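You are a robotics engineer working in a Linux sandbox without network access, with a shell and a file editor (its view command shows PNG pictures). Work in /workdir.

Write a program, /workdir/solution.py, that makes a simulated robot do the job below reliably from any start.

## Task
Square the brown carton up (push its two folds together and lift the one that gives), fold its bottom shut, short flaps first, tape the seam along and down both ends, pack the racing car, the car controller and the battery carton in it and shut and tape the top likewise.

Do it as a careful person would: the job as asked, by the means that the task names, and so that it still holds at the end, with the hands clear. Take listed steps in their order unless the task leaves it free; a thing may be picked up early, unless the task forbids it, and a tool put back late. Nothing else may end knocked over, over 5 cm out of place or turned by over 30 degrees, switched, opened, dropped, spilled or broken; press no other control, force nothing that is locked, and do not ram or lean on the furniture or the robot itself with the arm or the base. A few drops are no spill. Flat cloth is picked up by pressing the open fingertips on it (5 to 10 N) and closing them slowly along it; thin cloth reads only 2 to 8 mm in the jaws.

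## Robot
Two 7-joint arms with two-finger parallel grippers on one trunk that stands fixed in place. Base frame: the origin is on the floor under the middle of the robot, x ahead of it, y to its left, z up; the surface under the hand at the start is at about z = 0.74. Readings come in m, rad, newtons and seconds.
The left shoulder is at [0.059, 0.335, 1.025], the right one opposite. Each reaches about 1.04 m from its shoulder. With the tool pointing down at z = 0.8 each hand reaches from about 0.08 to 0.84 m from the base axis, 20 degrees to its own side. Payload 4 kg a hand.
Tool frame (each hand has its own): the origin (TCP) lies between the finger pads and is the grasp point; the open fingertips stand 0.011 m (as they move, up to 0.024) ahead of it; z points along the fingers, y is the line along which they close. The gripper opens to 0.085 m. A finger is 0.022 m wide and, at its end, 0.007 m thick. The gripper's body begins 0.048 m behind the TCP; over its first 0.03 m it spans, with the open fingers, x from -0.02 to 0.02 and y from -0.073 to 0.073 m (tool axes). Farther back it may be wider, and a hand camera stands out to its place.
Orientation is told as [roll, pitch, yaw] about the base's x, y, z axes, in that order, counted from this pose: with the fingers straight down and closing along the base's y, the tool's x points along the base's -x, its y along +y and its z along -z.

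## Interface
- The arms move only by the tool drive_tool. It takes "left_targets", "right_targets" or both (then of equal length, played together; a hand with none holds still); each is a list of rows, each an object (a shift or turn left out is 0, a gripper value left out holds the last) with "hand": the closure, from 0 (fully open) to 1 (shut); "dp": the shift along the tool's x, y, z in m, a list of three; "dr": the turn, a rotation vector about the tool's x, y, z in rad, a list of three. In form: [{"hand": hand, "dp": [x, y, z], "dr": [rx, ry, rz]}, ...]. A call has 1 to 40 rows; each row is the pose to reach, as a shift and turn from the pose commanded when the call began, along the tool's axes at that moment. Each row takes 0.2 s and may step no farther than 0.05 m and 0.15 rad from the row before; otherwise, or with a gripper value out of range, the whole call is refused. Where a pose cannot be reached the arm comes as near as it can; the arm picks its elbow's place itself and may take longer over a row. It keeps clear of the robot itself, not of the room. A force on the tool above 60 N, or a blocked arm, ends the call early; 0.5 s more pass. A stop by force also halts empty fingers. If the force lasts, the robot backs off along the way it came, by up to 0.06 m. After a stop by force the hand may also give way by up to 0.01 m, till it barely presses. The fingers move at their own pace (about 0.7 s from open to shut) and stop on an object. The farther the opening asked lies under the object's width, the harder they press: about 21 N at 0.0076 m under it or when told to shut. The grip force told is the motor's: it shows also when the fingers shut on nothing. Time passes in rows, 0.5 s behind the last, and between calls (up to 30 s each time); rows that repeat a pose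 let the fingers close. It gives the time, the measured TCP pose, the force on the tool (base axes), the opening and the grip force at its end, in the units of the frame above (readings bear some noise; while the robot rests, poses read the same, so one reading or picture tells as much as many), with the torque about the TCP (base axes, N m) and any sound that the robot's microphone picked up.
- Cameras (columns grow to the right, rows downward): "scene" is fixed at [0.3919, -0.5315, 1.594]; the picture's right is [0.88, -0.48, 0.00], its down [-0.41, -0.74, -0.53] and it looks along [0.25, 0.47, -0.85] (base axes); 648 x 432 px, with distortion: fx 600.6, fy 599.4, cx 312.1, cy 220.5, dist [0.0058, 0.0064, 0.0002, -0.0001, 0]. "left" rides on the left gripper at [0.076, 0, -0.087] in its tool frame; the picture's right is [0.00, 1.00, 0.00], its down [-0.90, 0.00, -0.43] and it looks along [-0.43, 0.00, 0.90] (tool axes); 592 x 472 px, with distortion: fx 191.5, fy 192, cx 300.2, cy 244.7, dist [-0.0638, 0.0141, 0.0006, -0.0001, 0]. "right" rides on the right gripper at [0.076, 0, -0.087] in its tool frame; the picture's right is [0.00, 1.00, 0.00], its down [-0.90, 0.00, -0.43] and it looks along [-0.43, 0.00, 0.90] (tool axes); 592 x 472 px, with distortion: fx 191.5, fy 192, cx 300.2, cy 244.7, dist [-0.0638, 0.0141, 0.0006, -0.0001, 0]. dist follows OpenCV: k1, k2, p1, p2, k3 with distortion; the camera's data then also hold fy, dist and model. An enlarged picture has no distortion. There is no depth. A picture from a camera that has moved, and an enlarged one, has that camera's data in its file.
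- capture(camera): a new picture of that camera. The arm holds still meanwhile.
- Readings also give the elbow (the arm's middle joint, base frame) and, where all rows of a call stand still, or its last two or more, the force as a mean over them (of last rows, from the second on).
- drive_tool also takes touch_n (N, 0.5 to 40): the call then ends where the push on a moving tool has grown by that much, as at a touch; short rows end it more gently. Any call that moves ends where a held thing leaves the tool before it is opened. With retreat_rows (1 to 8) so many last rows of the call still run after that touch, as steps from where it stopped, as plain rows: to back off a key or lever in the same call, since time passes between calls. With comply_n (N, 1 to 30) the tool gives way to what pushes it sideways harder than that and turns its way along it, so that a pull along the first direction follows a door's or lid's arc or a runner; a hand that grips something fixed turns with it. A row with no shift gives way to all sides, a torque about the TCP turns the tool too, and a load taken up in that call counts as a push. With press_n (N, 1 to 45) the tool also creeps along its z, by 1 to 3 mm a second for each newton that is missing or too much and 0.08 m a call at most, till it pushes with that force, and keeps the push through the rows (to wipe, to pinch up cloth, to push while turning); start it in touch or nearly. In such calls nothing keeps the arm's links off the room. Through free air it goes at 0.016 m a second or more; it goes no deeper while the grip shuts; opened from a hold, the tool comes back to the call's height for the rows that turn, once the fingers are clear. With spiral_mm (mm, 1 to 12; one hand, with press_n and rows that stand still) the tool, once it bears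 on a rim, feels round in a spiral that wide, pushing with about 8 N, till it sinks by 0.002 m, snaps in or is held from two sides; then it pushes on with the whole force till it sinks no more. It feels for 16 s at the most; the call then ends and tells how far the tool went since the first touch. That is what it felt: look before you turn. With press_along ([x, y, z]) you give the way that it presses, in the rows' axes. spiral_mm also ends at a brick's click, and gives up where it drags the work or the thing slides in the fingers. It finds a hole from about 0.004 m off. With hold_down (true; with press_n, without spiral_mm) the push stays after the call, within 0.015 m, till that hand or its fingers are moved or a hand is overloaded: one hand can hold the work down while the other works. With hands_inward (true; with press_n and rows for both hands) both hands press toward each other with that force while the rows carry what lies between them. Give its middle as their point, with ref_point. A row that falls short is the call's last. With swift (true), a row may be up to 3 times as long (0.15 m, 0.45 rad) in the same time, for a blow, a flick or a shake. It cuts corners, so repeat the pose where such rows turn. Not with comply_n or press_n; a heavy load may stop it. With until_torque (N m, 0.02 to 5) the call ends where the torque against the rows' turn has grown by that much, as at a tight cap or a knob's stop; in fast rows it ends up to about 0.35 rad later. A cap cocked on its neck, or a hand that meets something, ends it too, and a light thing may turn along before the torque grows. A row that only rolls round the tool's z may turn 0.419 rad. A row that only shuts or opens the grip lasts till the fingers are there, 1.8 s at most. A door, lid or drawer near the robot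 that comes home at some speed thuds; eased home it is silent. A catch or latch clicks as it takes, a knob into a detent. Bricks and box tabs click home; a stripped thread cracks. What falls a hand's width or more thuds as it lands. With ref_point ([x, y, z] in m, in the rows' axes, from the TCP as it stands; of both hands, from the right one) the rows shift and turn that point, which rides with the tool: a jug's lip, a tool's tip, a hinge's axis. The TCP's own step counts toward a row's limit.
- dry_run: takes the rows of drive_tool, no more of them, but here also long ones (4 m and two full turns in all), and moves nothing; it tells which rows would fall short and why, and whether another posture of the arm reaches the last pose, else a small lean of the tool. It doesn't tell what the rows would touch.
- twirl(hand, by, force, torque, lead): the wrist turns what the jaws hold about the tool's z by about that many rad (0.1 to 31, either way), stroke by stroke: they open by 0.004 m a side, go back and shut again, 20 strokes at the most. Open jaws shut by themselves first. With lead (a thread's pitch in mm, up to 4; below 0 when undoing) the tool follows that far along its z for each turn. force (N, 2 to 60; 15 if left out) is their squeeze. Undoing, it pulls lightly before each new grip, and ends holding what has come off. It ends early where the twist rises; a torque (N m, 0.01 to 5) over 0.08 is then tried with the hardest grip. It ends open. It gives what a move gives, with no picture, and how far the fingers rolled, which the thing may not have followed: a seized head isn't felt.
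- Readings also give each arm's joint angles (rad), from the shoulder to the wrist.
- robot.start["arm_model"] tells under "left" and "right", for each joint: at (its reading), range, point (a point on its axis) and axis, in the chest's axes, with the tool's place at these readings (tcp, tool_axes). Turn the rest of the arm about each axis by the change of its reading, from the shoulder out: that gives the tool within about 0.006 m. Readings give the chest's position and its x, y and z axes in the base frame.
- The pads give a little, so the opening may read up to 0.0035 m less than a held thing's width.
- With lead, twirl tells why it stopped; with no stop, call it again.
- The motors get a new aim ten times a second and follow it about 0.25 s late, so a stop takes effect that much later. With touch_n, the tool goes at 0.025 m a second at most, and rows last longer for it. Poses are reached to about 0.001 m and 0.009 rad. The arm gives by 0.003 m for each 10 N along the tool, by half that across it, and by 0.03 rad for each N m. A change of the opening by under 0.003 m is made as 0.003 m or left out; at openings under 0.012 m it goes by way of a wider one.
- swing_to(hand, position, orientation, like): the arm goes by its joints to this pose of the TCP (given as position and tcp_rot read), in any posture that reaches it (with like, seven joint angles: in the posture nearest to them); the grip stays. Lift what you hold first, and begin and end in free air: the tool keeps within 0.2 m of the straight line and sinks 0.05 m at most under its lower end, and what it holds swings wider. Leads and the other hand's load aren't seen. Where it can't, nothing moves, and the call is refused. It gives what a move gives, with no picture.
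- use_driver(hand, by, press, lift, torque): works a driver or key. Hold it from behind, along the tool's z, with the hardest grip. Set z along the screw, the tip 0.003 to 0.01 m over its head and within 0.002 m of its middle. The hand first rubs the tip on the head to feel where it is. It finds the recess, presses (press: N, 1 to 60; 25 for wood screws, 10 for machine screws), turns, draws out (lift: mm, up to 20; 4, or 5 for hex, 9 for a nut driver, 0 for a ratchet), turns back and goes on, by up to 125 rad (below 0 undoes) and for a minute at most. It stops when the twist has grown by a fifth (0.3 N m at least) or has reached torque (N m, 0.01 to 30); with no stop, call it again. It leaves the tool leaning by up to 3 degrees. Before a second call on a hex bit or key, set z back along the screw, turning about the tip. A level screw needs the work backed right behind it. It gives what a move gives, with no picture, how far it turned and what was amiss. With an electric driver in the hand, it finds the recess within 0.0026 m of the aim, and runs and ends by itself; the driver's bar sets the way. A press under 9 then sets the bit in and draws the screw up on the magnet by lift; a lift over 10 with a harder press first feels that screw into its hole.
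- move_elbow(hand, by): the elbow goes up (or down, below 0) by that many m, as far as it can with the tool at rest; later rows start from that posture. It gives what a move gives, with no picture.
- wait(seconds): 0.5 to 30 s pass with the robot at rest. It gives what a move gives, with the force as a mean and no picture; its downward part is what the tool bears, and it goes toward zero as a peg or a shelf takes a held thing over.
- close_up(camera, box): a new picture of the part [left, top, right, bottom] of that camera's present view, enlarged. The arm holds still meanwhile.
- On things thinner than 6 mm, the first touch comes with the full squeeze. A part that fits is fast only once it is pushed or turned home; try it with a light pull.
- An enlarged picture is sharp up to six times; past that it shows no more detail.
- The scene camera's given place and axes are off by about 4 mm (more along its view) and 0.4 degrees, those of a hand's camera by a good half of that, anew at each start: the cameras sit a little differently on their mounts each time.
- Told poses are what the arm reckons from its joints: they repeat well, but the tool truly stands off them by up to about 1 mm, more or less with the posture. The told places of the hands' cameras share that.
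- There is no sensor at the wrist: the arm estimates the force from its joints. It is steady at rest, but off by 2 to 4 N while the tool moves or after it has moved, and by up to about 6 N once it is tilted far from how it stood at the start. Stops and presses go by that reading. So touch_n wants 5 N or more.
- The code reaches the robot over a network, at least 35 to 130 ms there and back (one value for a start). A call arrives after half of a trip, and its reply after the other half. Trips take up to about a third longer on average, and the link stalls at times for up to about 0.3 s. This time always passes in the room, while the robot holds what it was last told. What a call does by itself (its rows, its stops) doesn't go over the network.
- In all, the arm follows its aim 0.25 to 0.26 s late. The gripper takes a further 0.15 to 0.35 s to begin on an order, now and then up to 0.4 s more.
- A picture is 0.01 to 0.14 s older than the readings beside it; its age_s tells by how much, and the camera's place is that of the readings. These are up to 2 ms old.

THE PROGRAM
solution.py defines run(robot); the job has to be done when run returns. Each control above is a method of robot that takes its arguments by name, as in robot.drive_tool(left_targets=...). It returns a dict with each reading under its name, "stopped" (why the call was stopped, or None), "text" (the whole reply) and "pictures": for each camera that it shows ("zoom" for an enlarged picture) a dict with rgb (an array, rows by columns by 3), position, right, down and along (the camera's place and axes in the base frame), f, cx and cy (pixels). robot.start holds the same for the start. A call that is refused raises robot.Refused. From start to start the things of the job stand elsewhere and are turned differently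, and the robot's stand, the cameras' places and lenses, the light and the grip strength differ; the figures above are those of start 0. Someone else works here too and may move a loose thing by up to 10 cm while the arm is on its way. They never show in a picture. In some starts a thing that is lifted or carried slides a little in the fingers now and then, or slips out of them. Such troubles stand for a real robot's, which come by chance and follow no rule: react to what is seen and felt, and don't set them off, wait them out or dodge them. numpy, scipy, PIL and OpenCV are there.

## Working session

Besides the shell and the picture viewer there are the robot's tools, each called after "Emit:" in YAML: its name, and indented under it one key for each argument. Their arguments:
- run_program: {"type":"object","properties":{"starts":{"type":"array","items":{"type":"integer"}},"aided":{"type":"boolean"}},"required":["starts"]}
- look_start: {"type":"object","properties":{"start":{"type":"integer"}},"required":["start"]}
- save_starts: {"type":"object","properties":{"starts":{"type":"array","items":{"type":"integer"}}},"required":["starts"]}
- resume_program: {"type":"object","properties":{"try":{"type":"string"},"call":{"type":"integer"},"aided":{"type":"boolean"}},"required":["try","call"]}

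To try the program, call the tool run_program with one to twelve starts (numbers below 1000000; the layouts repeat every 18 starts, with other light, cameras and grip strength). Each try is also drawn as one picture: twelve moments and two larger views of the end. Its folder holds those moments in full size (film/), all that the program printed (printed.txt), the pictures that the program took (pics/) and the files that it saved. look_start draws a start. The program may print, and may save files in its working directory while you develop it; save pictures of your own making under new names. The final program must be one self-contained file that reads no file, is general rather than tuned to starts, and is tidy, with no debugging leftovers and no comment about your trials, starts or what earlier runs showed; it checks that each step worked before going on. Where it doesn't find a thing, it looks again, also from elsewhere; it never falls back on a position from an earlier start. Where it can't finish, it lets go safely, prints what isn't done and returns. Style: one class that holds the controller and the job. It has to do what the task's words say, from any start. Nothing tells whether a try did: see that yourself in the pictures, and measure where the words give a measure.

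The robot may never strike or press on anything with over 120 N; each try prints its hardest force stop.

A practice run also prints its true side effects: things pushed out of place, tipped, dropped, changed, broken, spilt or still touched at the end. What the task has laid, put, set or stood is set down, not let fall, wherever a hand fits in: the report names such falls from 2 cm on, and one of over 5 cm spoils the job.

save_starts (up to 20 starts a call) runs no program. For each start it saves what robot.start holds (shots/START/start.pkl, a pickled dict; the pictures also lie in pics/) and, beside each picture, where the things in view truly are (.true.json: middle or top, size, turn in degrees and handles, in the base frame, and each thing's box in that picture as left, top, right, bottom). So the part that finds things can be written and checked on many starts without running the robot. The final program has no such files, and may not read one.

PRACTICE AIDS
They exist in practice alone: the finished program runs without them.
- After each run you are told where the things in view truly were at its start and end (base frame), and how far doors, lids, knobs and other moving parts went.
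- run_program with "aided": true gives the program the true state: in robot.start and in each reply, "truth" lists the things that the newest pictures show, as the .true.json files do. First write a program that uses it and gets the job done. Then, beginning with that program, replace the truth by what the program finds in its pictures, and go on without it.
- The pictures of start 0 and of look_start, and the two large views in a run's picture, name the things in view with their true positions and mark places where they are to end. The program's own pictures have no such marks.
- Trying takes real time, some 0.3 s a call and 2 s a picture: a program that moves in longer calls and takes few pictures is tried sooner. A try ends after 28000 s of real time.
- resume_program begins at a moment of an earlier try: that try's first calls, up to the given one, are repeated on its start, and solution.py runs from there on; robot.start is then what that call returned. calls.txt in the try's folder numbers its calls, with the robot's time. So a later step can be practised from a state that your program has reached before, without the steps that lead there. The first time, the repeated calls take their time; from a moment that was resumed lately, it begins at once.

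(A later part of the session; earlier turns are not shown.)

View /workdir/tmp/m.png

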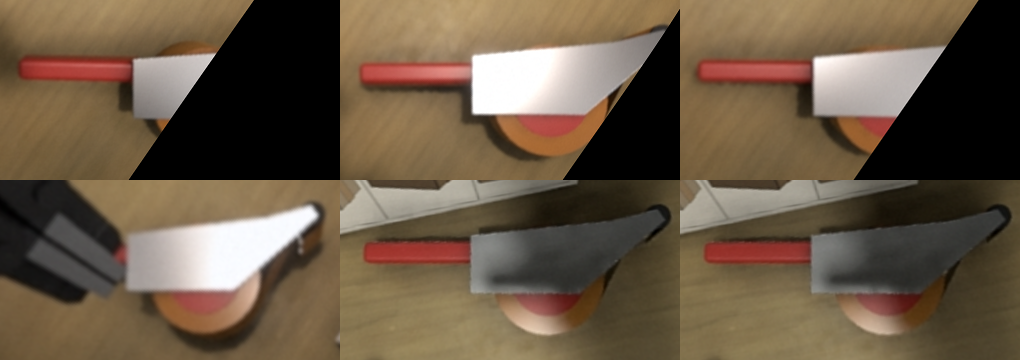

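```bash
cd /workdir; wc -l src/*.py; cat src/a_head.py; cat src/b_arms.py
```

```text
  173 src/a_head.py
  234 src/b_arms.py
  319 src/c_look.py
  108 src/c_sight.py
  211 src/d_carton.py
   70 src/dev.py
  180 src/e_tape.py
   95 src/f_goods.py
   46 src/fake.py
  146 src/g_job.py
   28 src/x1.py
   51 src/x2.py
   33 src/x3.py
 1694 total
"""Make up a carton, pack it and tape it shut with a two-armed robot.

Lengths are in metres and angles in degrees. A pose is (position, axes). The carton's own
axes are s (along the seam, away from the robot), l (to the left of that) and z (up).
"""
import math
import re
from functools import partial
from itertools import permutations, product

import cv2
import numpy as np
from scipy.optimize import least_squares
from scipy.spatial.transform import Rotation

X, Y, Z = np.eye(3)
HANDS = ("left", "right")
TABLE = 0.74

# Gripper and arm
JAWS = 0.0853                   # full opening
FINGER = (0.011, 0.007)         # half width and thickness of a fingertip
WRIST = 0.3095                  # from the TCP back to the wrist
REACH = 0.70                    # from shoulder to wrist, with some to spare
ELBOW_ROOM = 0.36               # with the wrist nearer to the shoulder's axis, the arm turns over
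EASY_JOINTS = [0.0, 0.3, 0.0, 1.5, 0.0, 1.4, 0.0]
CAMERA = np.array([0.076, 0.0, -0.087])

# Carton, from crease to crease
LONG, SHORT, DEEP, FLAP, BOARD = 0.24, 0.17, 0.101, 0.085, 0.0035
END = (LONG + BOARD) / 2                        # from its middle to the outside of an end wall
ON_FLAPS = TABLE + FLAP + DEEP / 2 + 0.0005     # height of the walls' middle, standing on open flaps
ON_BOTTOM = TABLE + DEEP / 2 + 0.002            # ... and on the taped bottom

# Its shapes on the way: the height of its top edges, and their length and width
SHAPES = {
    "flat": (TABLE + 0.009, (LONG + SHORT + 0.003, DEEP + 2 * FLAP)),
    "lying": (TABLE + SHORT + BOARD, (LONG + BOARD, DEEP + 2 * FLAP)),
    "standing": (ON_FLAPS + DEEP / 2 + FLAP - 0.002, (LONG + BOARD, SHORT + BOARD)),
    "bottom up": (ON_FLAPS + (DEEP + BOARD) / 2, (LONG + BOARD, SHORT + BOARD)),
    "open": (ON_BOTTOM + DEEP / 2 + FLAP - 0.002, (LONG + BOARD, SHORT + BOARD)),
    "shut": (ON_BOTTOM + (DEEP + BOARD) / 2, (LONG + BOARD, SHORT + BOARD)),
}

# Where both arms can do the work: x, y and the heading of the carton's length
FLAT_PLACE = (0.47, -0.20, 90.0)
WORK_PLACE = (0.50, -0.14, 19.0)
PARKING = [(0.375, 0.49), (0.375, 0.40), (0.375, 0.31)]
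GUN_STAND = (0.63, -0.53, 10.0)
GUN_REFUGE = (0.56, -0.53, 35.0)

# The points of the table that each hand looks at when it searches
LOOKOUTS = {
    "left": [(0.76, 0.08), (0.52, 0.08), (0.38, 0.40), (0.30, 0.05), (0.62, 0.35), (0.55, -0.22)],
    "right": [(0.60, -0.52), (0.42, -0.50), (0.76, -0.50), (0.72, -0.25), (0.70, 0.0), (0.36, -0.15)],
}

# Goods: length, width and height, and their place (s, l) in the carton
GOODS = {
    "racing car": dict(size=(0.122, 0.055, 0.036), slot=(0.038, 0.004)),
    "car controller": dict(size=(0.104, 0.038, 0.032), slot=(-0.028, 0.010)),
    "battery carton": dict(size=(0.060, 0.032, 0.053), slot=(-0.082, 0.0)),
}

# Tape gun, lying on its side plate: x from handle to head, z up, origin in its middle
GUN_GRIP = np.array([-0.040, -0.0175, -0.003])
GUN_HEEL = np.array([0.1415, -0.062, -0.029])
GUN_ROLLER = np.array([0.1415, -0.050, 0.0])
GUN_HUB = np.array([0.037, 0.0095, 0.024])
CIRCLE = [(math.cos(k / 10), math.sin(k / 10)) for k in range(63)]
HUB_BODY = GUN_HUB + [(0.0365 * a, 0.0365 * b, 0) for a, b in CIRCLE]
HANDLE_BODY = np.array([(x, 0.011 * a - 0.0175, 0.0165 * b) for a, b in CIRCLE[::4] for x in (-0.150, -0.024)])
HANDLE_END = np.array([-0.152, -0.0175, 0.0])
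GUN_HEIGHT, HANDLE_WIDTH = 0.029, 0.022
ROLLER_RADIUS = 0.012
GUN_SLANT = 16.0                # the pads hold more twist when they lie aslant on the handle


def sin(angle):
    return math.sin(math.radians(angle))


def cos(angle):
    return math.cos(math.radians(angle))


def wrap(angle, period=360.0):
    return (angle + period / 2) % period - period / 2


def unit(v):
    return np.asarray(v, float) / np.linalg.norm(v)


def heading(angle):
    return np.array([cos(angle), sin(angle), 0.0])


def bearing(v):
    return math.degrees(math.atan2(v[1], v[0]))


def spin(axis, angle):
    return Rotation.from_rotvec(np.asarray(axis, float) * math.radians(angle)).as_matrix()


def axes(z, x):
    """Tool axes with the fingers along z and the camera on the side of x."""
    z = unit(z)
    x = unit(x - z * (x @ z))
    return np.column_stack([x, np.cross(z, x), z])


def leaning(toward, angle, camera):
    """Tool axes with the fingers down and the wrist leaning toward a level direction."""
    return axes(-cos(angle) * Z - sin(angle) * toward, camera)


def shifted(pose, by):
    return pose[0] + by, pose[1]


def good_body(size, boxy):
    """Corner points of a box, or of a rounded thing, with the given length, width and height."""
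    corners = np.array(list(product((-0.5, 0.5), (-0.5, 0.5), (0, 1)))) * size
    return corners if boxy else np.vstack([corners * share for share in ((1, 0.6, 0.55), (0.85, 1, 0.6), (0.45, 0.6, 1))])


def gun_in_hand(slip):
    """The gun's origin and axes in the tool's frame, once its handle has slid and turned by slip."""
    turn = (np.diag([1.0, -1.0, -1.0]) @ spin(Y, GUN_SLANT + slip[2])).T
    return -turn @ (GUN_GRIP - [slip[0], 0, slip[1]]), turn


def tip_length(opening):
    """How far the fingertips stand ahead of the TCP."""
    return 0.0242 - 0.057 * (1 - math.sqrt(1 - ((opening / 2 - 0.0045) / 0.057) ** 2))


def fingertip(point, tool, push, opening=0.0, finger=0):
    """The pose in which a fingertip touches a point of a surface that it pushes along push.

    With finger = +1 or -1 only the finger on that side of the tool's y axis counts.
    """
    side = np.clip(6 * push @ tool, -1, 1)
    if finger:
        across = finger * (opening + FINGER[1]) / 2 + side[1] * FINGER[1] / 2
    else:
        across = side[1] * (opening / 2 + FINGER[1])
    return point - tool @ np.array([side[0] * FINGER[0], across, tip_length(opening)]), tool


class Packer:
    """The controller of both arms and the job that they do."""

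    def __init__(self, robot):
        self.robot = robot
        self.state = robot.start
        self.aim = {hand: self.pose(hand) for hand in HANDS}     # what the robot was last told
        self.goal = dict(self.aim)                               # what the job wants held
        self.sounds = []
        self.arms = {hand: self.arm_model(hand) for hand in HANDS}
        self.mounts = {hand: np.zeros(6) for hand in HANDS}      # each camera's shift and turn on its mount
        self.table_tints = {}
        self.loads = {}                                          # by hand: name and width of what it carries
        self.places = {}                                         # by name: where a thing was last seen or put
        self.taken_at = None                                     # the pose in which a hand last took a thing
        self.misses = 0                                          # failed grasps in a row
        self.parked = []
        self.tape_laid = False                                   # a strip is laid, but not looked at yet
        self.gun_home = None
        self.gun_seat = None                                     # how the gun looked in the hand when taken
        self.gun_slip = np.zeros(3)

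    # ------------------------------------------------------------------ readings and arm model

    def pose(self, hand):
        turn = Rotation.from_euler("xyz", self.state[hand + "_tcp_rot"]).as_matrix()
        return np.array(self.state[hand + "_position"]), turn @ np.diag([-1.0, 1.0, -1.0])

    def force(self, hand):
        return np.array(self.state[hand + "_wrist_force"])

    def opening(self, hand):
        return self.state[hand + "_grip_width"]

    def joints(self, hand):
        return np.array(self.state[hand + "_joint angles"])

    def arm_model(self, hand):
        model = self.state["arm_model"][hand]
        chest, turn = np.array(self.state["chest position"]), np.array(self.state["chest axes"]).T
        axis = np.array([turn @ unit(a) for a in model["axis"]])
        tool = Rotation.from_matrix(turn @ np.array(model["tool_axes"]).T).as_matrix()
        return dict(at=np.array(model["at"]), range=np.array(model["range"]), axis=axis, tool=tool,
                    point=np.array(model["point"]) @ turn.T + chest, tcp=turn @ model["tcp"] + chest)

    def forward(self, hand, joints):
        """The tool's pose, and a point on each joint's axis with its direction."""
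        arm = self.arms[hand]
        turns = Rotation.from_rotvec(arm["axis"] * (joints - arm["at"])[:, None]).as_matrix()
        turn, shift, points, directions = np.eye(3), np.zeros(3), [], []
        for point, axis, own in zip(arm["point"], arm["axis"], turns):
            points.append(turn @ point + shift)
            directions.append(turn @ axis)
            shift = shift + turn @ (point - own @ point)
            turn = turn @ own
        return turn @ arm["tcp"] + shift, turn @ arm["tool"], np.array(points), np.array(directions)

    def inverse(self, hand, pose, joints):
        """Joint angles near the given ones for a pose, and by how much they miss it."""
        low, high = (self.arms[hand]["range"] + [0.04, -0.04]).T
        for count in range(30):
            position, tool, points, directions = self.forward(hand, joints)
            pull = -0.3 * (count < 2) * np.eye(7)[2] * joints   # keeps the elbow up
            error = np.r_[pose[0] - position, 0.3 * Rotation.from_matrix(pose[1] @ tool.T).as_rotvec()]
            miss = np.linalg.norm(error)
            if miss < 3e-4:
                break
            jacobian = np.vstack([np.cross(directions, position - points).T, 0.3 * directions.T])
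            for _ in range(2):
                damped = jacobian @ jacobian.T + (1e-4 + 0.02 * miss ** 2) * np.eye(6)
                change = pull + jacobian.T @ np.linalg.solve(damped, error - jacobian @ pull)
                jacobian[:, ((joints <= low) & (change < 0)) | ((joints >= high) & (change > 0))] = 0
            joints = np.clip(joints + change * 0.5 / max(0.5, np.abs(change).max()), low, high)
        return joints, miss

    def shortfall(self, hand, poses, joints=None):
        """The worst miss along a row of poses, and the joint angles at its end."""
        joints, worst = self.joints(hand) if joints is None else joints, 0.0
        for pose in poses:
            joints, miss = self.inverse(hand, pose, joints)
            worst = max(worst, miss)
        return worst, joints

    def wrist(self, hand, pose):
        """The way from the shoulder to the wrist."""
        return pose[0] - WRIST * pose[1][:, 2] - self.arms[hand]["point"][1]

    def within_reach(self, hand, place, camera, least=0.0):
        """The pose place(tool axes) with the wrist leaning to or from its shoulder as far as the arm needs."""
        toward = unit((self.arms[hand]["point"][1] - place(axes(-Z, camera))[0]) * [1, 1, 0])
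        for angle in sorted(range(-30, 46, 3), key=lambda angle: abs(angle - least)):
            pose = place(leaning(toward, angle, camera))
            wrist = self.wrist(hand, pose)
            if np.linalg.norm(wrist) < REACH and np.linalg.norm(wrist[:2]) > ELBOW_ROOM:
                break
        return pose

    def raised(self, hand, pose, by):
        """A pose higher up, with the wrist leaning to its shoulder if the arm needs that."""
        axis = unit(np.cross(Z, self.arms[hand]["point"][1] - pose[0]))
        for angle in range(0, 46, 3):
            above = pose[0] + by * Z, spin(axis, angle) @ pose[1]
            if np.linalg.norm(self.wrist(hand, above)) < REACH + 0.02:
                break
        return above

    # ------------------------------------------------------------------ moving

    @staticmethod
    def between(start, end, share):
        turn = Rotation.from_matrix(start[1].T @ end[1]).as_rotvec()
        return start[0] + share * (end[0] - start[0]), start[1] @ Rotation.from_rotvec(share * turn).as_matrix()

    @staticmethod
    def rows_needed(start, end, step, turn=0.135):
        angle = Rotation.from_matrix(start[1].T @ end[1]).magnitude()
        return max(1, math.ceil(np.linalg.norm(end[0] - start[0]) / step), math.ceil(angle / turn))

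    def move(self, left=None, right=None, step=0.04, jaws=None, **options):
        """Drive through poses (one or a list for each hand) and return why it ended early, or None.

        jaws gives openings by hand. A hand without poses keeps its goal, and with it its push.
        The robot also reports a held thing gone when open fingers leave what they pressed on,
        so a loss is judged by the opening.
        """
        paths = {hand: path if isinstance(path, list) else [self.goal[hand] if path is None else path]
                 for hand, path in zip(HANDS, (left, right))}
        ways = [{hand: path[min(i, len(path) - 1)] for hand, path in paths.items()}
                for i in range(max(map(len, paths.values())))]
        while ways:
            rows, last = [], self.aim
            for way in ways:
                count = max(self.rows_needed(last[hand], way[hand], step) for hand in HANDS)
                rows += [{hand: self.between(last[hand], way[hand], (k + 1) / count) for hand in HANDS}
                         for k in range(count)]
                last = way
            stop = self.drive(rows[:40], jaws or {}, options)
            done = 40
            for hand, (name, width) in list(self.loads.items()):
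                if self.opening(hand) < 0.6 * width:
                    del self.loads[hand]
                    self.places[name] = (*self.pose(hand)[0][:2], 0)
                    stop = f"the {name} slipped out of the fingers"
            if stop:
                if "held thing" not in stop:
                    self.goal = dict(self.aim)
                    return stop
                done = min(int(re.search(r"row (\d+)", stop).group(1)), len(rows) - 1)
            ways = rows[done:]
        self.goal = dict(self.aim)
        return None

    def drive(self, rows, jaws, options):
        targets = {}
        for hand in HANDS:
            position, tool = self.aim[hand]
            grip = {"hand": float(np.clip(1 - jaws[hand] / JAWS, 0, 1))} if hand in jaws else {}
            own = [dict(grip, dp=(tool.T @ (row[hand][0] - position)).round(6).tolist(),
                        dr=Rotation.from_matrix(tool.T @ row[hand][1]).as_rotvec().round(6).tolist())
                   for row in rows]
            if grip or any(any(row["dp"] + row["dr"]) for row in own):
                targets[hand + "_targets"] = own
        if not targets:
            return None
        self.state = self.robot.drive_tool(**targets, **options)
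        lines = self.state["text"].split("\n")
        self.sounds += [line for line in lines if line.startswith("heard")]
        stop = self.state["stopped"] or next((line for line in lines if "out of reach" in line), None)
        self.aim = {hand: self.pose(hand) for hand in HANDS} if stop else rows[-1]
        return stop

    def go(self, left=None, right=None, **options):
        """A move that has to get to its end."""
        stop = self.move(left, right, **options)
        if stop:
            raise RuntimeError("a move ended early: " + stop)

    def wait(self, seconds):
        self.state = self.robot.wait(seconds=seconds)

    def grip(self, hand, opening):
        self.go(jaws={hand: opening})

    def lift(self, hand, by, **options):
        self.go(**{hand: shifted(self.goal[hand], by * Z)}, **options)

    def lower(self, left=None, right=None, step=0.02):
        """Come down close beside something, and end at an unexpected touch."""
        self.go(left, right, step=step, touch_n=12)

    def squeeze(self, across, least):
        """Make sure that the carton pushes the hands apart."""
        self.note("squeeze")
        if (self.force("left") - self.force("right")) @ across < 2 * least:
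            raise RuntimeError("the carton is not between the hands")

    @staticmethod
    def sweep(start, end, count=None, long_way=False):
        """Poses that swing the fingers the shortest way and roll about them the short or long way."""
        axis = np.cross(start[1][:, 2], end[1][:, 2])
        swing = math.degrees(math.atan2(np.linalg.norm(axis), start[1][:, 2] @ end[1][:, 2]))
        axis = axis / max(np.linalg.norm(axis), 1e-9)
        roll = bearing(((spin(axis, swing) @ start[1]).T @ end[1])[:, 0])
        roll -= math.copysign(360, roll) * long_way
        count = count or 1 + int(max(np.linalg.norm(end[0] - start[0]) / 0.039, math.hypot(swing, roll) / 7.5))
        return [(start[0] + share * (end[0] - start[0]), spin(axis, swing * share) @ start[1] @ spin(Z, roll * share))
                for share in np.arange(1, count + 1) / count]

    def route(self, hand, end, start=None, joints=None):
        """Cost, roll direction and last joint angles of the better way to a pose."""
        start, choices = start or self.goal[hand], []
        for long_way in (False, True):
            count = len(self.sweep(start, end, None, long_way)) // 4 + 1
            miss, last = self.shortfall(hand, self.sweep(start, end, count, long_way), joints)
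            choices.append((100 * max(miss - 0.001, 0) + max(abs(last[6]) - 2.7, 0) + 0.02 * long_way, long_way, last))
            if choices[0][0] < 0.02:
                break
        return min(choices, key=lambda choice: choice[0])

    def travel(self, left=None, right=None, **options):
        """Go through free air, rolling each wrist the way that its joint allows."""
        ends = {hand: end for hand, end in zip(HANDS, (left, right)) if end is not None}
        long_way = {hand: self.route(hand, end)[1] for hand, end in ends.items()}
        count = max(len(self.sweep(self.goal[hand], end, None, long_way[hand])) for hand, end in ends.items())
        return self.move(**{hand: self.sweep(self.goal[hand], end, count, long_way[hand])
                            for hand, end in ends.items()}, **options)

    def reach(self, left=None, right=None, **options):
        """A travel that has to get to its end."""
        stop = self.travel(left, right, **options)
        if stop:
            raise RuntimeError("a move ended early: " + stop)

    def aside(self, hand):
        """The pose in which a hand waits clear of the work."""
        if hand == "left":
            return np.array([0.46, 0.24, 1.06]), axes(-Z, heading(330))
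        return np.array([0.46, -0.48, 1.08]), axes(-Z, heading(0))

    def retire(self, *hands):
        """Take hands aside, and unwind an arm whose shoulder is turning over."""
        self.reach(**{hand: self.aside(hand) for hand in hands})
        for hand in hands:
            if abs(self.joints(hand)[0]) > 1.1:
                self.state = self.robot.swing_to(hand=hand, position=self.state[hand + "_position"],
                                                 orientation=self.state[hand + "_tcp_rot"], like=EASY_JOINTS)
                self.aim[hand] = self.goal[hand] = self.pose(hand)

    def withdraw(self, hand):
        self.lift(hand, max(1.03 - self.goal[hand][0][2], 0))
        self.retire(hand)

    def view(self, hand, point, distance, camera):
        """The pose from which a hand's camera sees a point straight along the fingers."""
        return self.within_reach(hand, lambda tool: (point - tool @ (CAMERA + distance * Z), tool), camera)
```

```bash
cd /workdir; cat src/e_tape.py; cat src/g_job.py; cat src/mk.sh src/mkx.sh; cat src/x3.env
```

```text
    # ------------------------------------------------------------------ taping

    def holding_gun(self, point, gun_axes, part):
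        """The right hand's pose that puts a part of the gun at a point."""
        origin, turn = gun_in_hand(self.gun_slip)
        tool = gun_axes @ turn.T
        return point - tool @ (origin + turn @ part), tool

    def gun_roll(self, place):
        """Poses that slide the gun from a place to its stand and tip it up on the way.

        Its head rests on the table meanwhile, since the pads can't hold it out level.
        """
        heel = np.array([place[0], place[1], TABLE - GUN_HEEL[2]]) + spin(Z, place[2]) @ GUN_HEEL
        stand = np.array([GUN_STAND[0], GUN_STAND[1], TABLE])
        poses = []
        for share in np.linspace(0, 1, 21):
            turn = spin(Z, place[2] + share * wrap(GUN_STAND[2] - place[2]))
            tipped = spin(X, np.interp(share, [0, 0.3, 1], [0, 8, 60]))
            poses.append(self.holding_gun(heel + share * (stand - heel), turn @ tipped, GUN_HEEL))
        return poses

    def carry_gun(self):
        """Lift the gun, whichever side is up, over the carton to open table. Its head droops meanwhile."""
        def over(place, upside_down, turn):
            grip = [GUN_GRIP[0] - 0.021 * upside_down, GUN_GRIP[1], 0.005 + tip_length(HANDLE_WIDTH)]
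            point = [*place[:2], TABLE] + spin(Z, place[2]) @ grip
            return self.within_reach("right", lambda tool: (point, tool), heading(place[2] + turn))

        def choose(place):
            turn = 180 * (self.route("right", self.raised("right", over(place, place[3], 0), 0.25))[0] > 0.3)
            return over(place, place[3], turn), HANDLE_WIDTH, over(GUN_REFUGE, place[3], turn)

        place, pose, end = self.take("right", "tape gun", choose)
        rise = 0.17 if max(place[1], pose[0][1]) < -0.42 else 0.37
        self.go(right=[self.raised("right", pose, share * rise) for share in (0.25, 0.5, 0.75, 1)], step=0.025)
        self.note("hanging")
        self.reach(right=shifted(end, rise * Z))
        self.go(right=shifted(end, 0.16 * Z))
        self.go(right=end, step=0.015)
        self.note("laid")
        self.leave_gun(GUN_REFUGE)

    def turn_gun_over(self):
        """Raise an upside-down gun by its handle's end till it hangs, turn it round and lay it down."""
        def holding(place, pitch, lean, camera, rise=0.0):
            middle, s, l = self.frame(place, TABLE + rise)
            head = middle + (GUN_HEEL[0] + ROLLER_RADIUS) * s + HANDLE_END[1] * l
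            point = head + spin(l, pitch) @ (0.027 * Z + (HANDLE_END[0] - GUN_HEEL[0] - ROLLER_RADIUS) * s)
            return point, leaning(-s, lean, camera * s)

        place, _, _ = self.take("right", "tape gun", lambda place: (holding(place, 0, 65, 1), HANDLE_WIDTH, None))
        self.go(right=[holding(place, pitch, 65 - pitch, 1) for pitch in range(5, 66, 5)])
        self.note("raised")
        self.go(right=holding(GUN_REFUGE, 65, 0, 1, 0.04), step=0.02)
        self.note("hanging")
        self.reach(right=holding(GUN_REFUGE, 65, 0, -1, 0.04))
        self.note("turned")
        self.go(right=holding(GUN_REFUGE, 65, 48, -1, 0.04))
        self.note("tilted")
        self.go(right=[holding(GUN_REFUGE, pitch, 48, -1) for pitch in range(65, -1, -5)], step=0.015)
        self.note("laid")
        self.leave_gun(GUN_REFUGE)

    def recover_gun(self):
        """Bring a gun that has been dropped to open table, the right way up."""
        for _ in range(4):
            place = self.find("tape gun")
            if not self.near(place, GUN_REFUGE, 0.05, 14, 360):
                self.carry_gun()
            elif place[3]:
                self.turn_gun_over()
            else:
                return
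        raise RuntimeError("the tape gun does not come to lie the right way up")

    def leave_gun(self, place):
        del self.loads["right"]
        self.places["tape gun"] = place
        self.grip("right", 0.055)
        self.lift("right", 0.15)

    def take_gun(self):
        self.gun_slip = np.zeros(3)
        place, _, _ = self.take("right", "tape gun", lambda place: (self.gun_roll(place)[0], HANDLE_WIDTH, None))
        self.gun_home = self.gun_home or place
        self.gun_seat = self.see_gun_in_hand(self.picture("right"))
        if self.gun_seat is None:
            del self.loads["right"]
            raise RuntimeError("the tape gun does not show in the hand")
        self.go(right=[shifted(pose, 0.0005 * Z) for pose in self.gun_roll(place)])
        self.lift("right", 0.05, step=0.02)

    def gun_sits_well(self):
        """Learn how the gun sits between the pads now, and tell whether it can be used so."""
        seat = self.see_gun_in_hand(self.picture("right"))
        if seat is not None:
            self.gun_slip = seat - self.gun_seat
        return seat is not None and np.all(np.abs(self.gun_slip) < (0.014, 0.008, 12))

    def check_gun(self):
        if not self.gun_sits_well():
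            raise RuntimeError("the tape gun has slid too far in the fingers")

    def return_gun(self):
        """Lay the gun back where it was first taken from."""
        self.reach(right=shifted(self.gun_roll(self.gun_home)[-1], 0.05 * Z))
        self.gun_sits_well()
        path = self.gun_roll(self.gun_home)[::-1]
        self.go(right=path[0], step=0.012)
        self.go(right=path)
        self.leave_gun(self.gun_home)

    def gun_at(self, seam, along, rise, angle, across=0.0):
        """The pose with the roller's axis at a point of a seam and the handle at an angle above level."""
        top, s, l = seam
        head, back = cos(angle) * s - sin(angle) * Z, sin(angle) * s + cos(angle) * Z
        gun_axes = np.column_stack([head, back, np.cross(head, back)])
        return self.holding_gun(top + along * s + rise * Z + across * l, gun_axes, GUN_ROLLER)

    def tape_far_wall(self, seam):
        """Tack the tape low on the far wall and roll it up and over the edge."""
        gun, wall = partial(self.gun_at, seam), END + ROLLER_RADIUS
        self.reach(right=gun(wall - 0.02, 0.03, 60, -0.15))
        self.check_gun()
        self.go(right=[gun(wall + 0.012, 0.02, 70), gun(wall + 0.012, -0.048, 80), gun(wall + 0.008, -0.048, 90)])
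        self.check_gun()
        self.go(right=gun(wall - 0.011, -0.048, 90), step=0.006)
        self.note("pressed")
        self.go(right=gun(wall - 0.013, -0.002, 90), step=0.005)
        self.note("wall")
        self.go(right=[gun(END + (ROLLER_RADIUS - press) * cos(angle), (ROLLER_RADIUS - press) * sin(angle), 90)
                       for angle, press in ((0, 0.011), (20, 0.007), (40, 0.003), (60, 0.002), (90, 0.003))])
        self.note("corner")

    def tape_top(self, seam):
        """Roll the tape along the seam. The left hand changes to behind the gun on the way."""
        gun, (top, s, l) = partial(self.gun_at, seam), seam
        self.go(right=gun(0.04, ROLLER_RADIUS - 0.003, 82), step=0.008)
        self.note("top")
        self.leave_flaps(l)
        self.go(right=[gun(0.04 - 0.125 * k, ROLLER_RADIUS - 0.003 - 0.004 * k, 82 - 40 * k) for k in np.linspace(0, 1, 16)])
        self.note("top2")
        behind = fingertip(top + 0.06 * s + 0.02 * l, axes(-Z, -s), -Z, 0.05)
        self.go(left=[shifted(behind, 0.05 * Z + 0.15 * l), shifted(behind, 0.03 * Z)], jaws={"left": 0.05})
        self.go(left=shifted(behind, -0.010 * Z), step=0.01)
        self.go(right=[gun(-0.085 - (END - 0.085) * k, ROLLER_RADIUS - 0.006, 42 - 8 * k) for k in np.linspace(0, 1, 7)])
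        self.note("edge")
        self.gun_sits_well()

    def leave_flaps(self, l):
        self.go([shifted(self.goal["left"], 0.04 * Z), shifted(self.goal["left"], 0.07 * Z + 0.19 * l)], jaws={"left": 0.06})

    def tape_near_wall(self, seam):
        """Roll the tape down the near wall and tip the blade onto it there.

        The roller goes round the edge at a distance, or it would wedge itself on top. A low handle
        keeps the blade off the wall, but it has to pass the shoulder.
        """
        gun, wall = partial(self.gun_at, seam), -END - ROLLER_RADIUS
        low = 32 if seam[0][2] > ON_FLAPS else 27
        self.go(right=[gun(wall + 0.004, 0.011, 32), gun(wall - 0.005, 0.006, low), gun(wall - 0.005, -0.006, low)], step=0.005)
        self.note("round")
        self.go(right=gun(wall + 0.006, -0.006, low), step=0.004)
        self.note("in")
        self.go(right=gun(wall + 0.008, -0.041, low), step=0.005)
        self.note("down")
        self.sounds = []
        self.go(right=gun(wall + 0.003, -0.041, 46))
        for angle in (50, 53, 56, 59):
            self.go(right=gun(wall + 0.003, -0.041, angle))
            self.note("cut%d" % angle)
            if "snap" in "".join(self.sounds):
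                break
        self.tape_laid = True
        self.go(right=gun(wall - 0.025, -0.04, angle), step=0.01)
        self.leave_flaps(seam[2])
        self.go(right=[gun(wall - 0.02, 0.03, 60), gun(-0.05, 0.04, 50, -0.16)])
        self.note("off")

    # ------------------------------------------------------------------ the job

    def clear_goods(self):
        """Move the goods to the left, the nearest one first and farthest."""
        if not self.places:
            self.survey()
        waiting = {name: self.places[name] or self.find(name) for name in GOODS if name not in self.parked}
        for name in sorted(waiting, key=waiting.get):
            self.park(name, PARKING[len(self.parked)])
            self.parked.append(name)
        self.retire("left")

    def open_carton(self):
        place = self.look_for_carton("flat", self.places.setdefault("carton", (0.53, -0.24, 45)), 90)
        if place is None:
            self.find_carton("lying")
            return
        for _ in range(4):
            if self.near(place, FLAT_PLACE, 0.025, 8, 360):
                break
            self.slide_flat(place)
            self.places["carton"] = FLAT_PLACE
            place = self.find_carton("flat", spread=50)
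        else:
            raise RuntimeError("the flat carton does not slide")
        self.square_up(place)
        self.places["carton"] = (*(place[:2] + SHORT / 2 * heading(place[2])[:2]), place[2])
        self.find_carton("lying")

    def stand_carton(self):
        place = self.look_for_carton("lying", self.places["carton"])
        if place:
            self.stand_up(place)
            self.places["carton"] = (*WORK_PLACE[:2], place[2])
        self.find_carton("standing")

    def fold(self, height, before, after):
        place = self.find_carton(before)
        for _ in range(4):
            if self.near(place, WORK_PLACE, 0.01, 3):
                break
            self.drag_by_flap(place, height)
            self.retire("left")
            self.places["carton"] = WORK_PLACE
            place = self.find_carton(before)
        else:
            raise RuntimeError("the carton does not come to the work place")
        self.fold_flaps(place, height)
        self.find_carton(after, held=True)

    def tape(self, height, shape):
        top = height + (DEEP + BOARD) / 2
        astray = self.gun_home not in (None, self.places["tape gun"])
        if astray:
            self.withdraw("left")
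            self.recover_gun()
        if not self.tape_laid:
            self.hold_flaps(self.places["carton"], height)
            seam = self.frame(self.find_carton(shape, held=True), top)
            self.take_gun()
            self.tape_far_wall(seam)
            self.tape_top(seam)
            self.tape_near_wall(seam)
            self.return_gun()
        elif astray:
            self.take_gun()
            self.return_gun()
        self.withdraw("left")
        self.tape_laid = False
        if not self.is_taped(self.frame(self.find_carton(shape), top)):
            raise RuntimeError("the tape does not cover the seam and both ends")

    def turn(self):
        place = self.look_for_carton("bottom up", self.places["carton"])
        if place:
            self.turn_over(place)
            self.places["carton"] = WORK_PLACE
        self.retire(*HANDS)
        self.find_carton("open")

    def fill(self):
        """Pack the goods one by one till all of them show in the carton."""
        for _ in range(len(GOODS) + 2):
            carton = self.find_carton("open")
            inside = self.goods_inside(carton)
            missing = [name for name in GOODS if name not in inside]
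            if not missing:
                return
            self.retire("right")
            if self.misses:
                self.park(missing[0], PARKING[self.parked.index(missing[0])])
            self.pack(missing[0], carton)
        raise RuntimeError("not all the goods show in the carton")

    def let_go(self, hands):
        """Set down what the hands carry and draw them back clear of the work."""
        for hand in hands:
            try:
                if hand == "right" and hand in self.loads:
                    self.lift(hand, max(ON_FLAPS + 0.26 - self.goal[hand][0][2], 0))
                    self.return_gun()
                elif hand in self.loads:
                    self.put_back()
            except RuntimeError as trouble:
                print("While letting go:", trouble)
            if self.loads.pop(hand, None):
                self.move(**{hand: shifted(self.goal[hand], (TABLE - self.goal[hand][0][2]) * Z)}, step=0.01, touch_n=8)
        self.move(jaws={hand: min(self.opening(hand) + 0.02, JAWS) for hand in hands})
        self.move(**{hand: shifted(self.goal[hand], -0.03 * self.goal[hand][1][:, 2]) for hand in hands}, step=0.01)
        self.move(**{hand: self.raised(hand, self.goal[hand], max(1.08 - self.goal[hand][0][2], 0)) for hand in hands})
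        try:
            self.retire(*hands)
        except (RuntimeError, self.robot.Refused) as trouble:
            print("While drawing back:", trouble)

    def attempt(self, step, tries, hands=HANDS):
        """Do a step, letting go with some hands and beginning it anew where it goes wrong."""
        for _ in range(tries):
            try:
                step()
                return True
            except (RuntimeError, self.robot.Refused) as trouble:
                print("Trouble:", trouble)
                self.let_go(hands)
        return False

    def steps(self):
        return [
            ("clear the work place", self.clear_goods, 10),
            ("square the carton up", self.open_carton, 4),
            ("stand it on end", self.stand_carton, 3),
            ("fold its bottom", partial(self.fold, ON_FLAPS, "standing", "bottom up"), 3),
            ("tape its bottom", partial(self.tape, ON_FLAPS, "bottom up"), 6, ["right"]),
            ("turn it over", self.turn, 3),
            ("pack the goods", self.fill, 10),
            ("fold its top", partial(self.fold, ON_BOTTOM, "open", "shut"), 3),
            ("tape its top", partial(self.tape, ON_BOTTOM, "shut"), 6, ["right"]),
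        ]

    def do_job(self):
        steps = self.steps()
        while steps and self.attempt(*steps[0][1:]):
            del steps[0]
        self.let_go(HANDS)
        print("Not done: " + ", ".join(step[0] for step in steps) if steps else "The carton is packed and taped.")
#!/bin/bash
# mk.sh FIRST LAST 'SET dict'  -> dev build
cd /workdir; cat src/[a-g]_*.py src/dev.py > solution.py; echo "FIRST,LAST,SET=${1:-0},${2:-99},${3:-dict()}" >> solution.py
#!/bin/bash
cd /workdir; cat src/[a-g]_*.py src/dev.py src/$1.py > solution.py; echo "$2" >> solution.py
T="tints=dict(left=[.086,.371,4.862],right=[.127,.377,4.704])"
```

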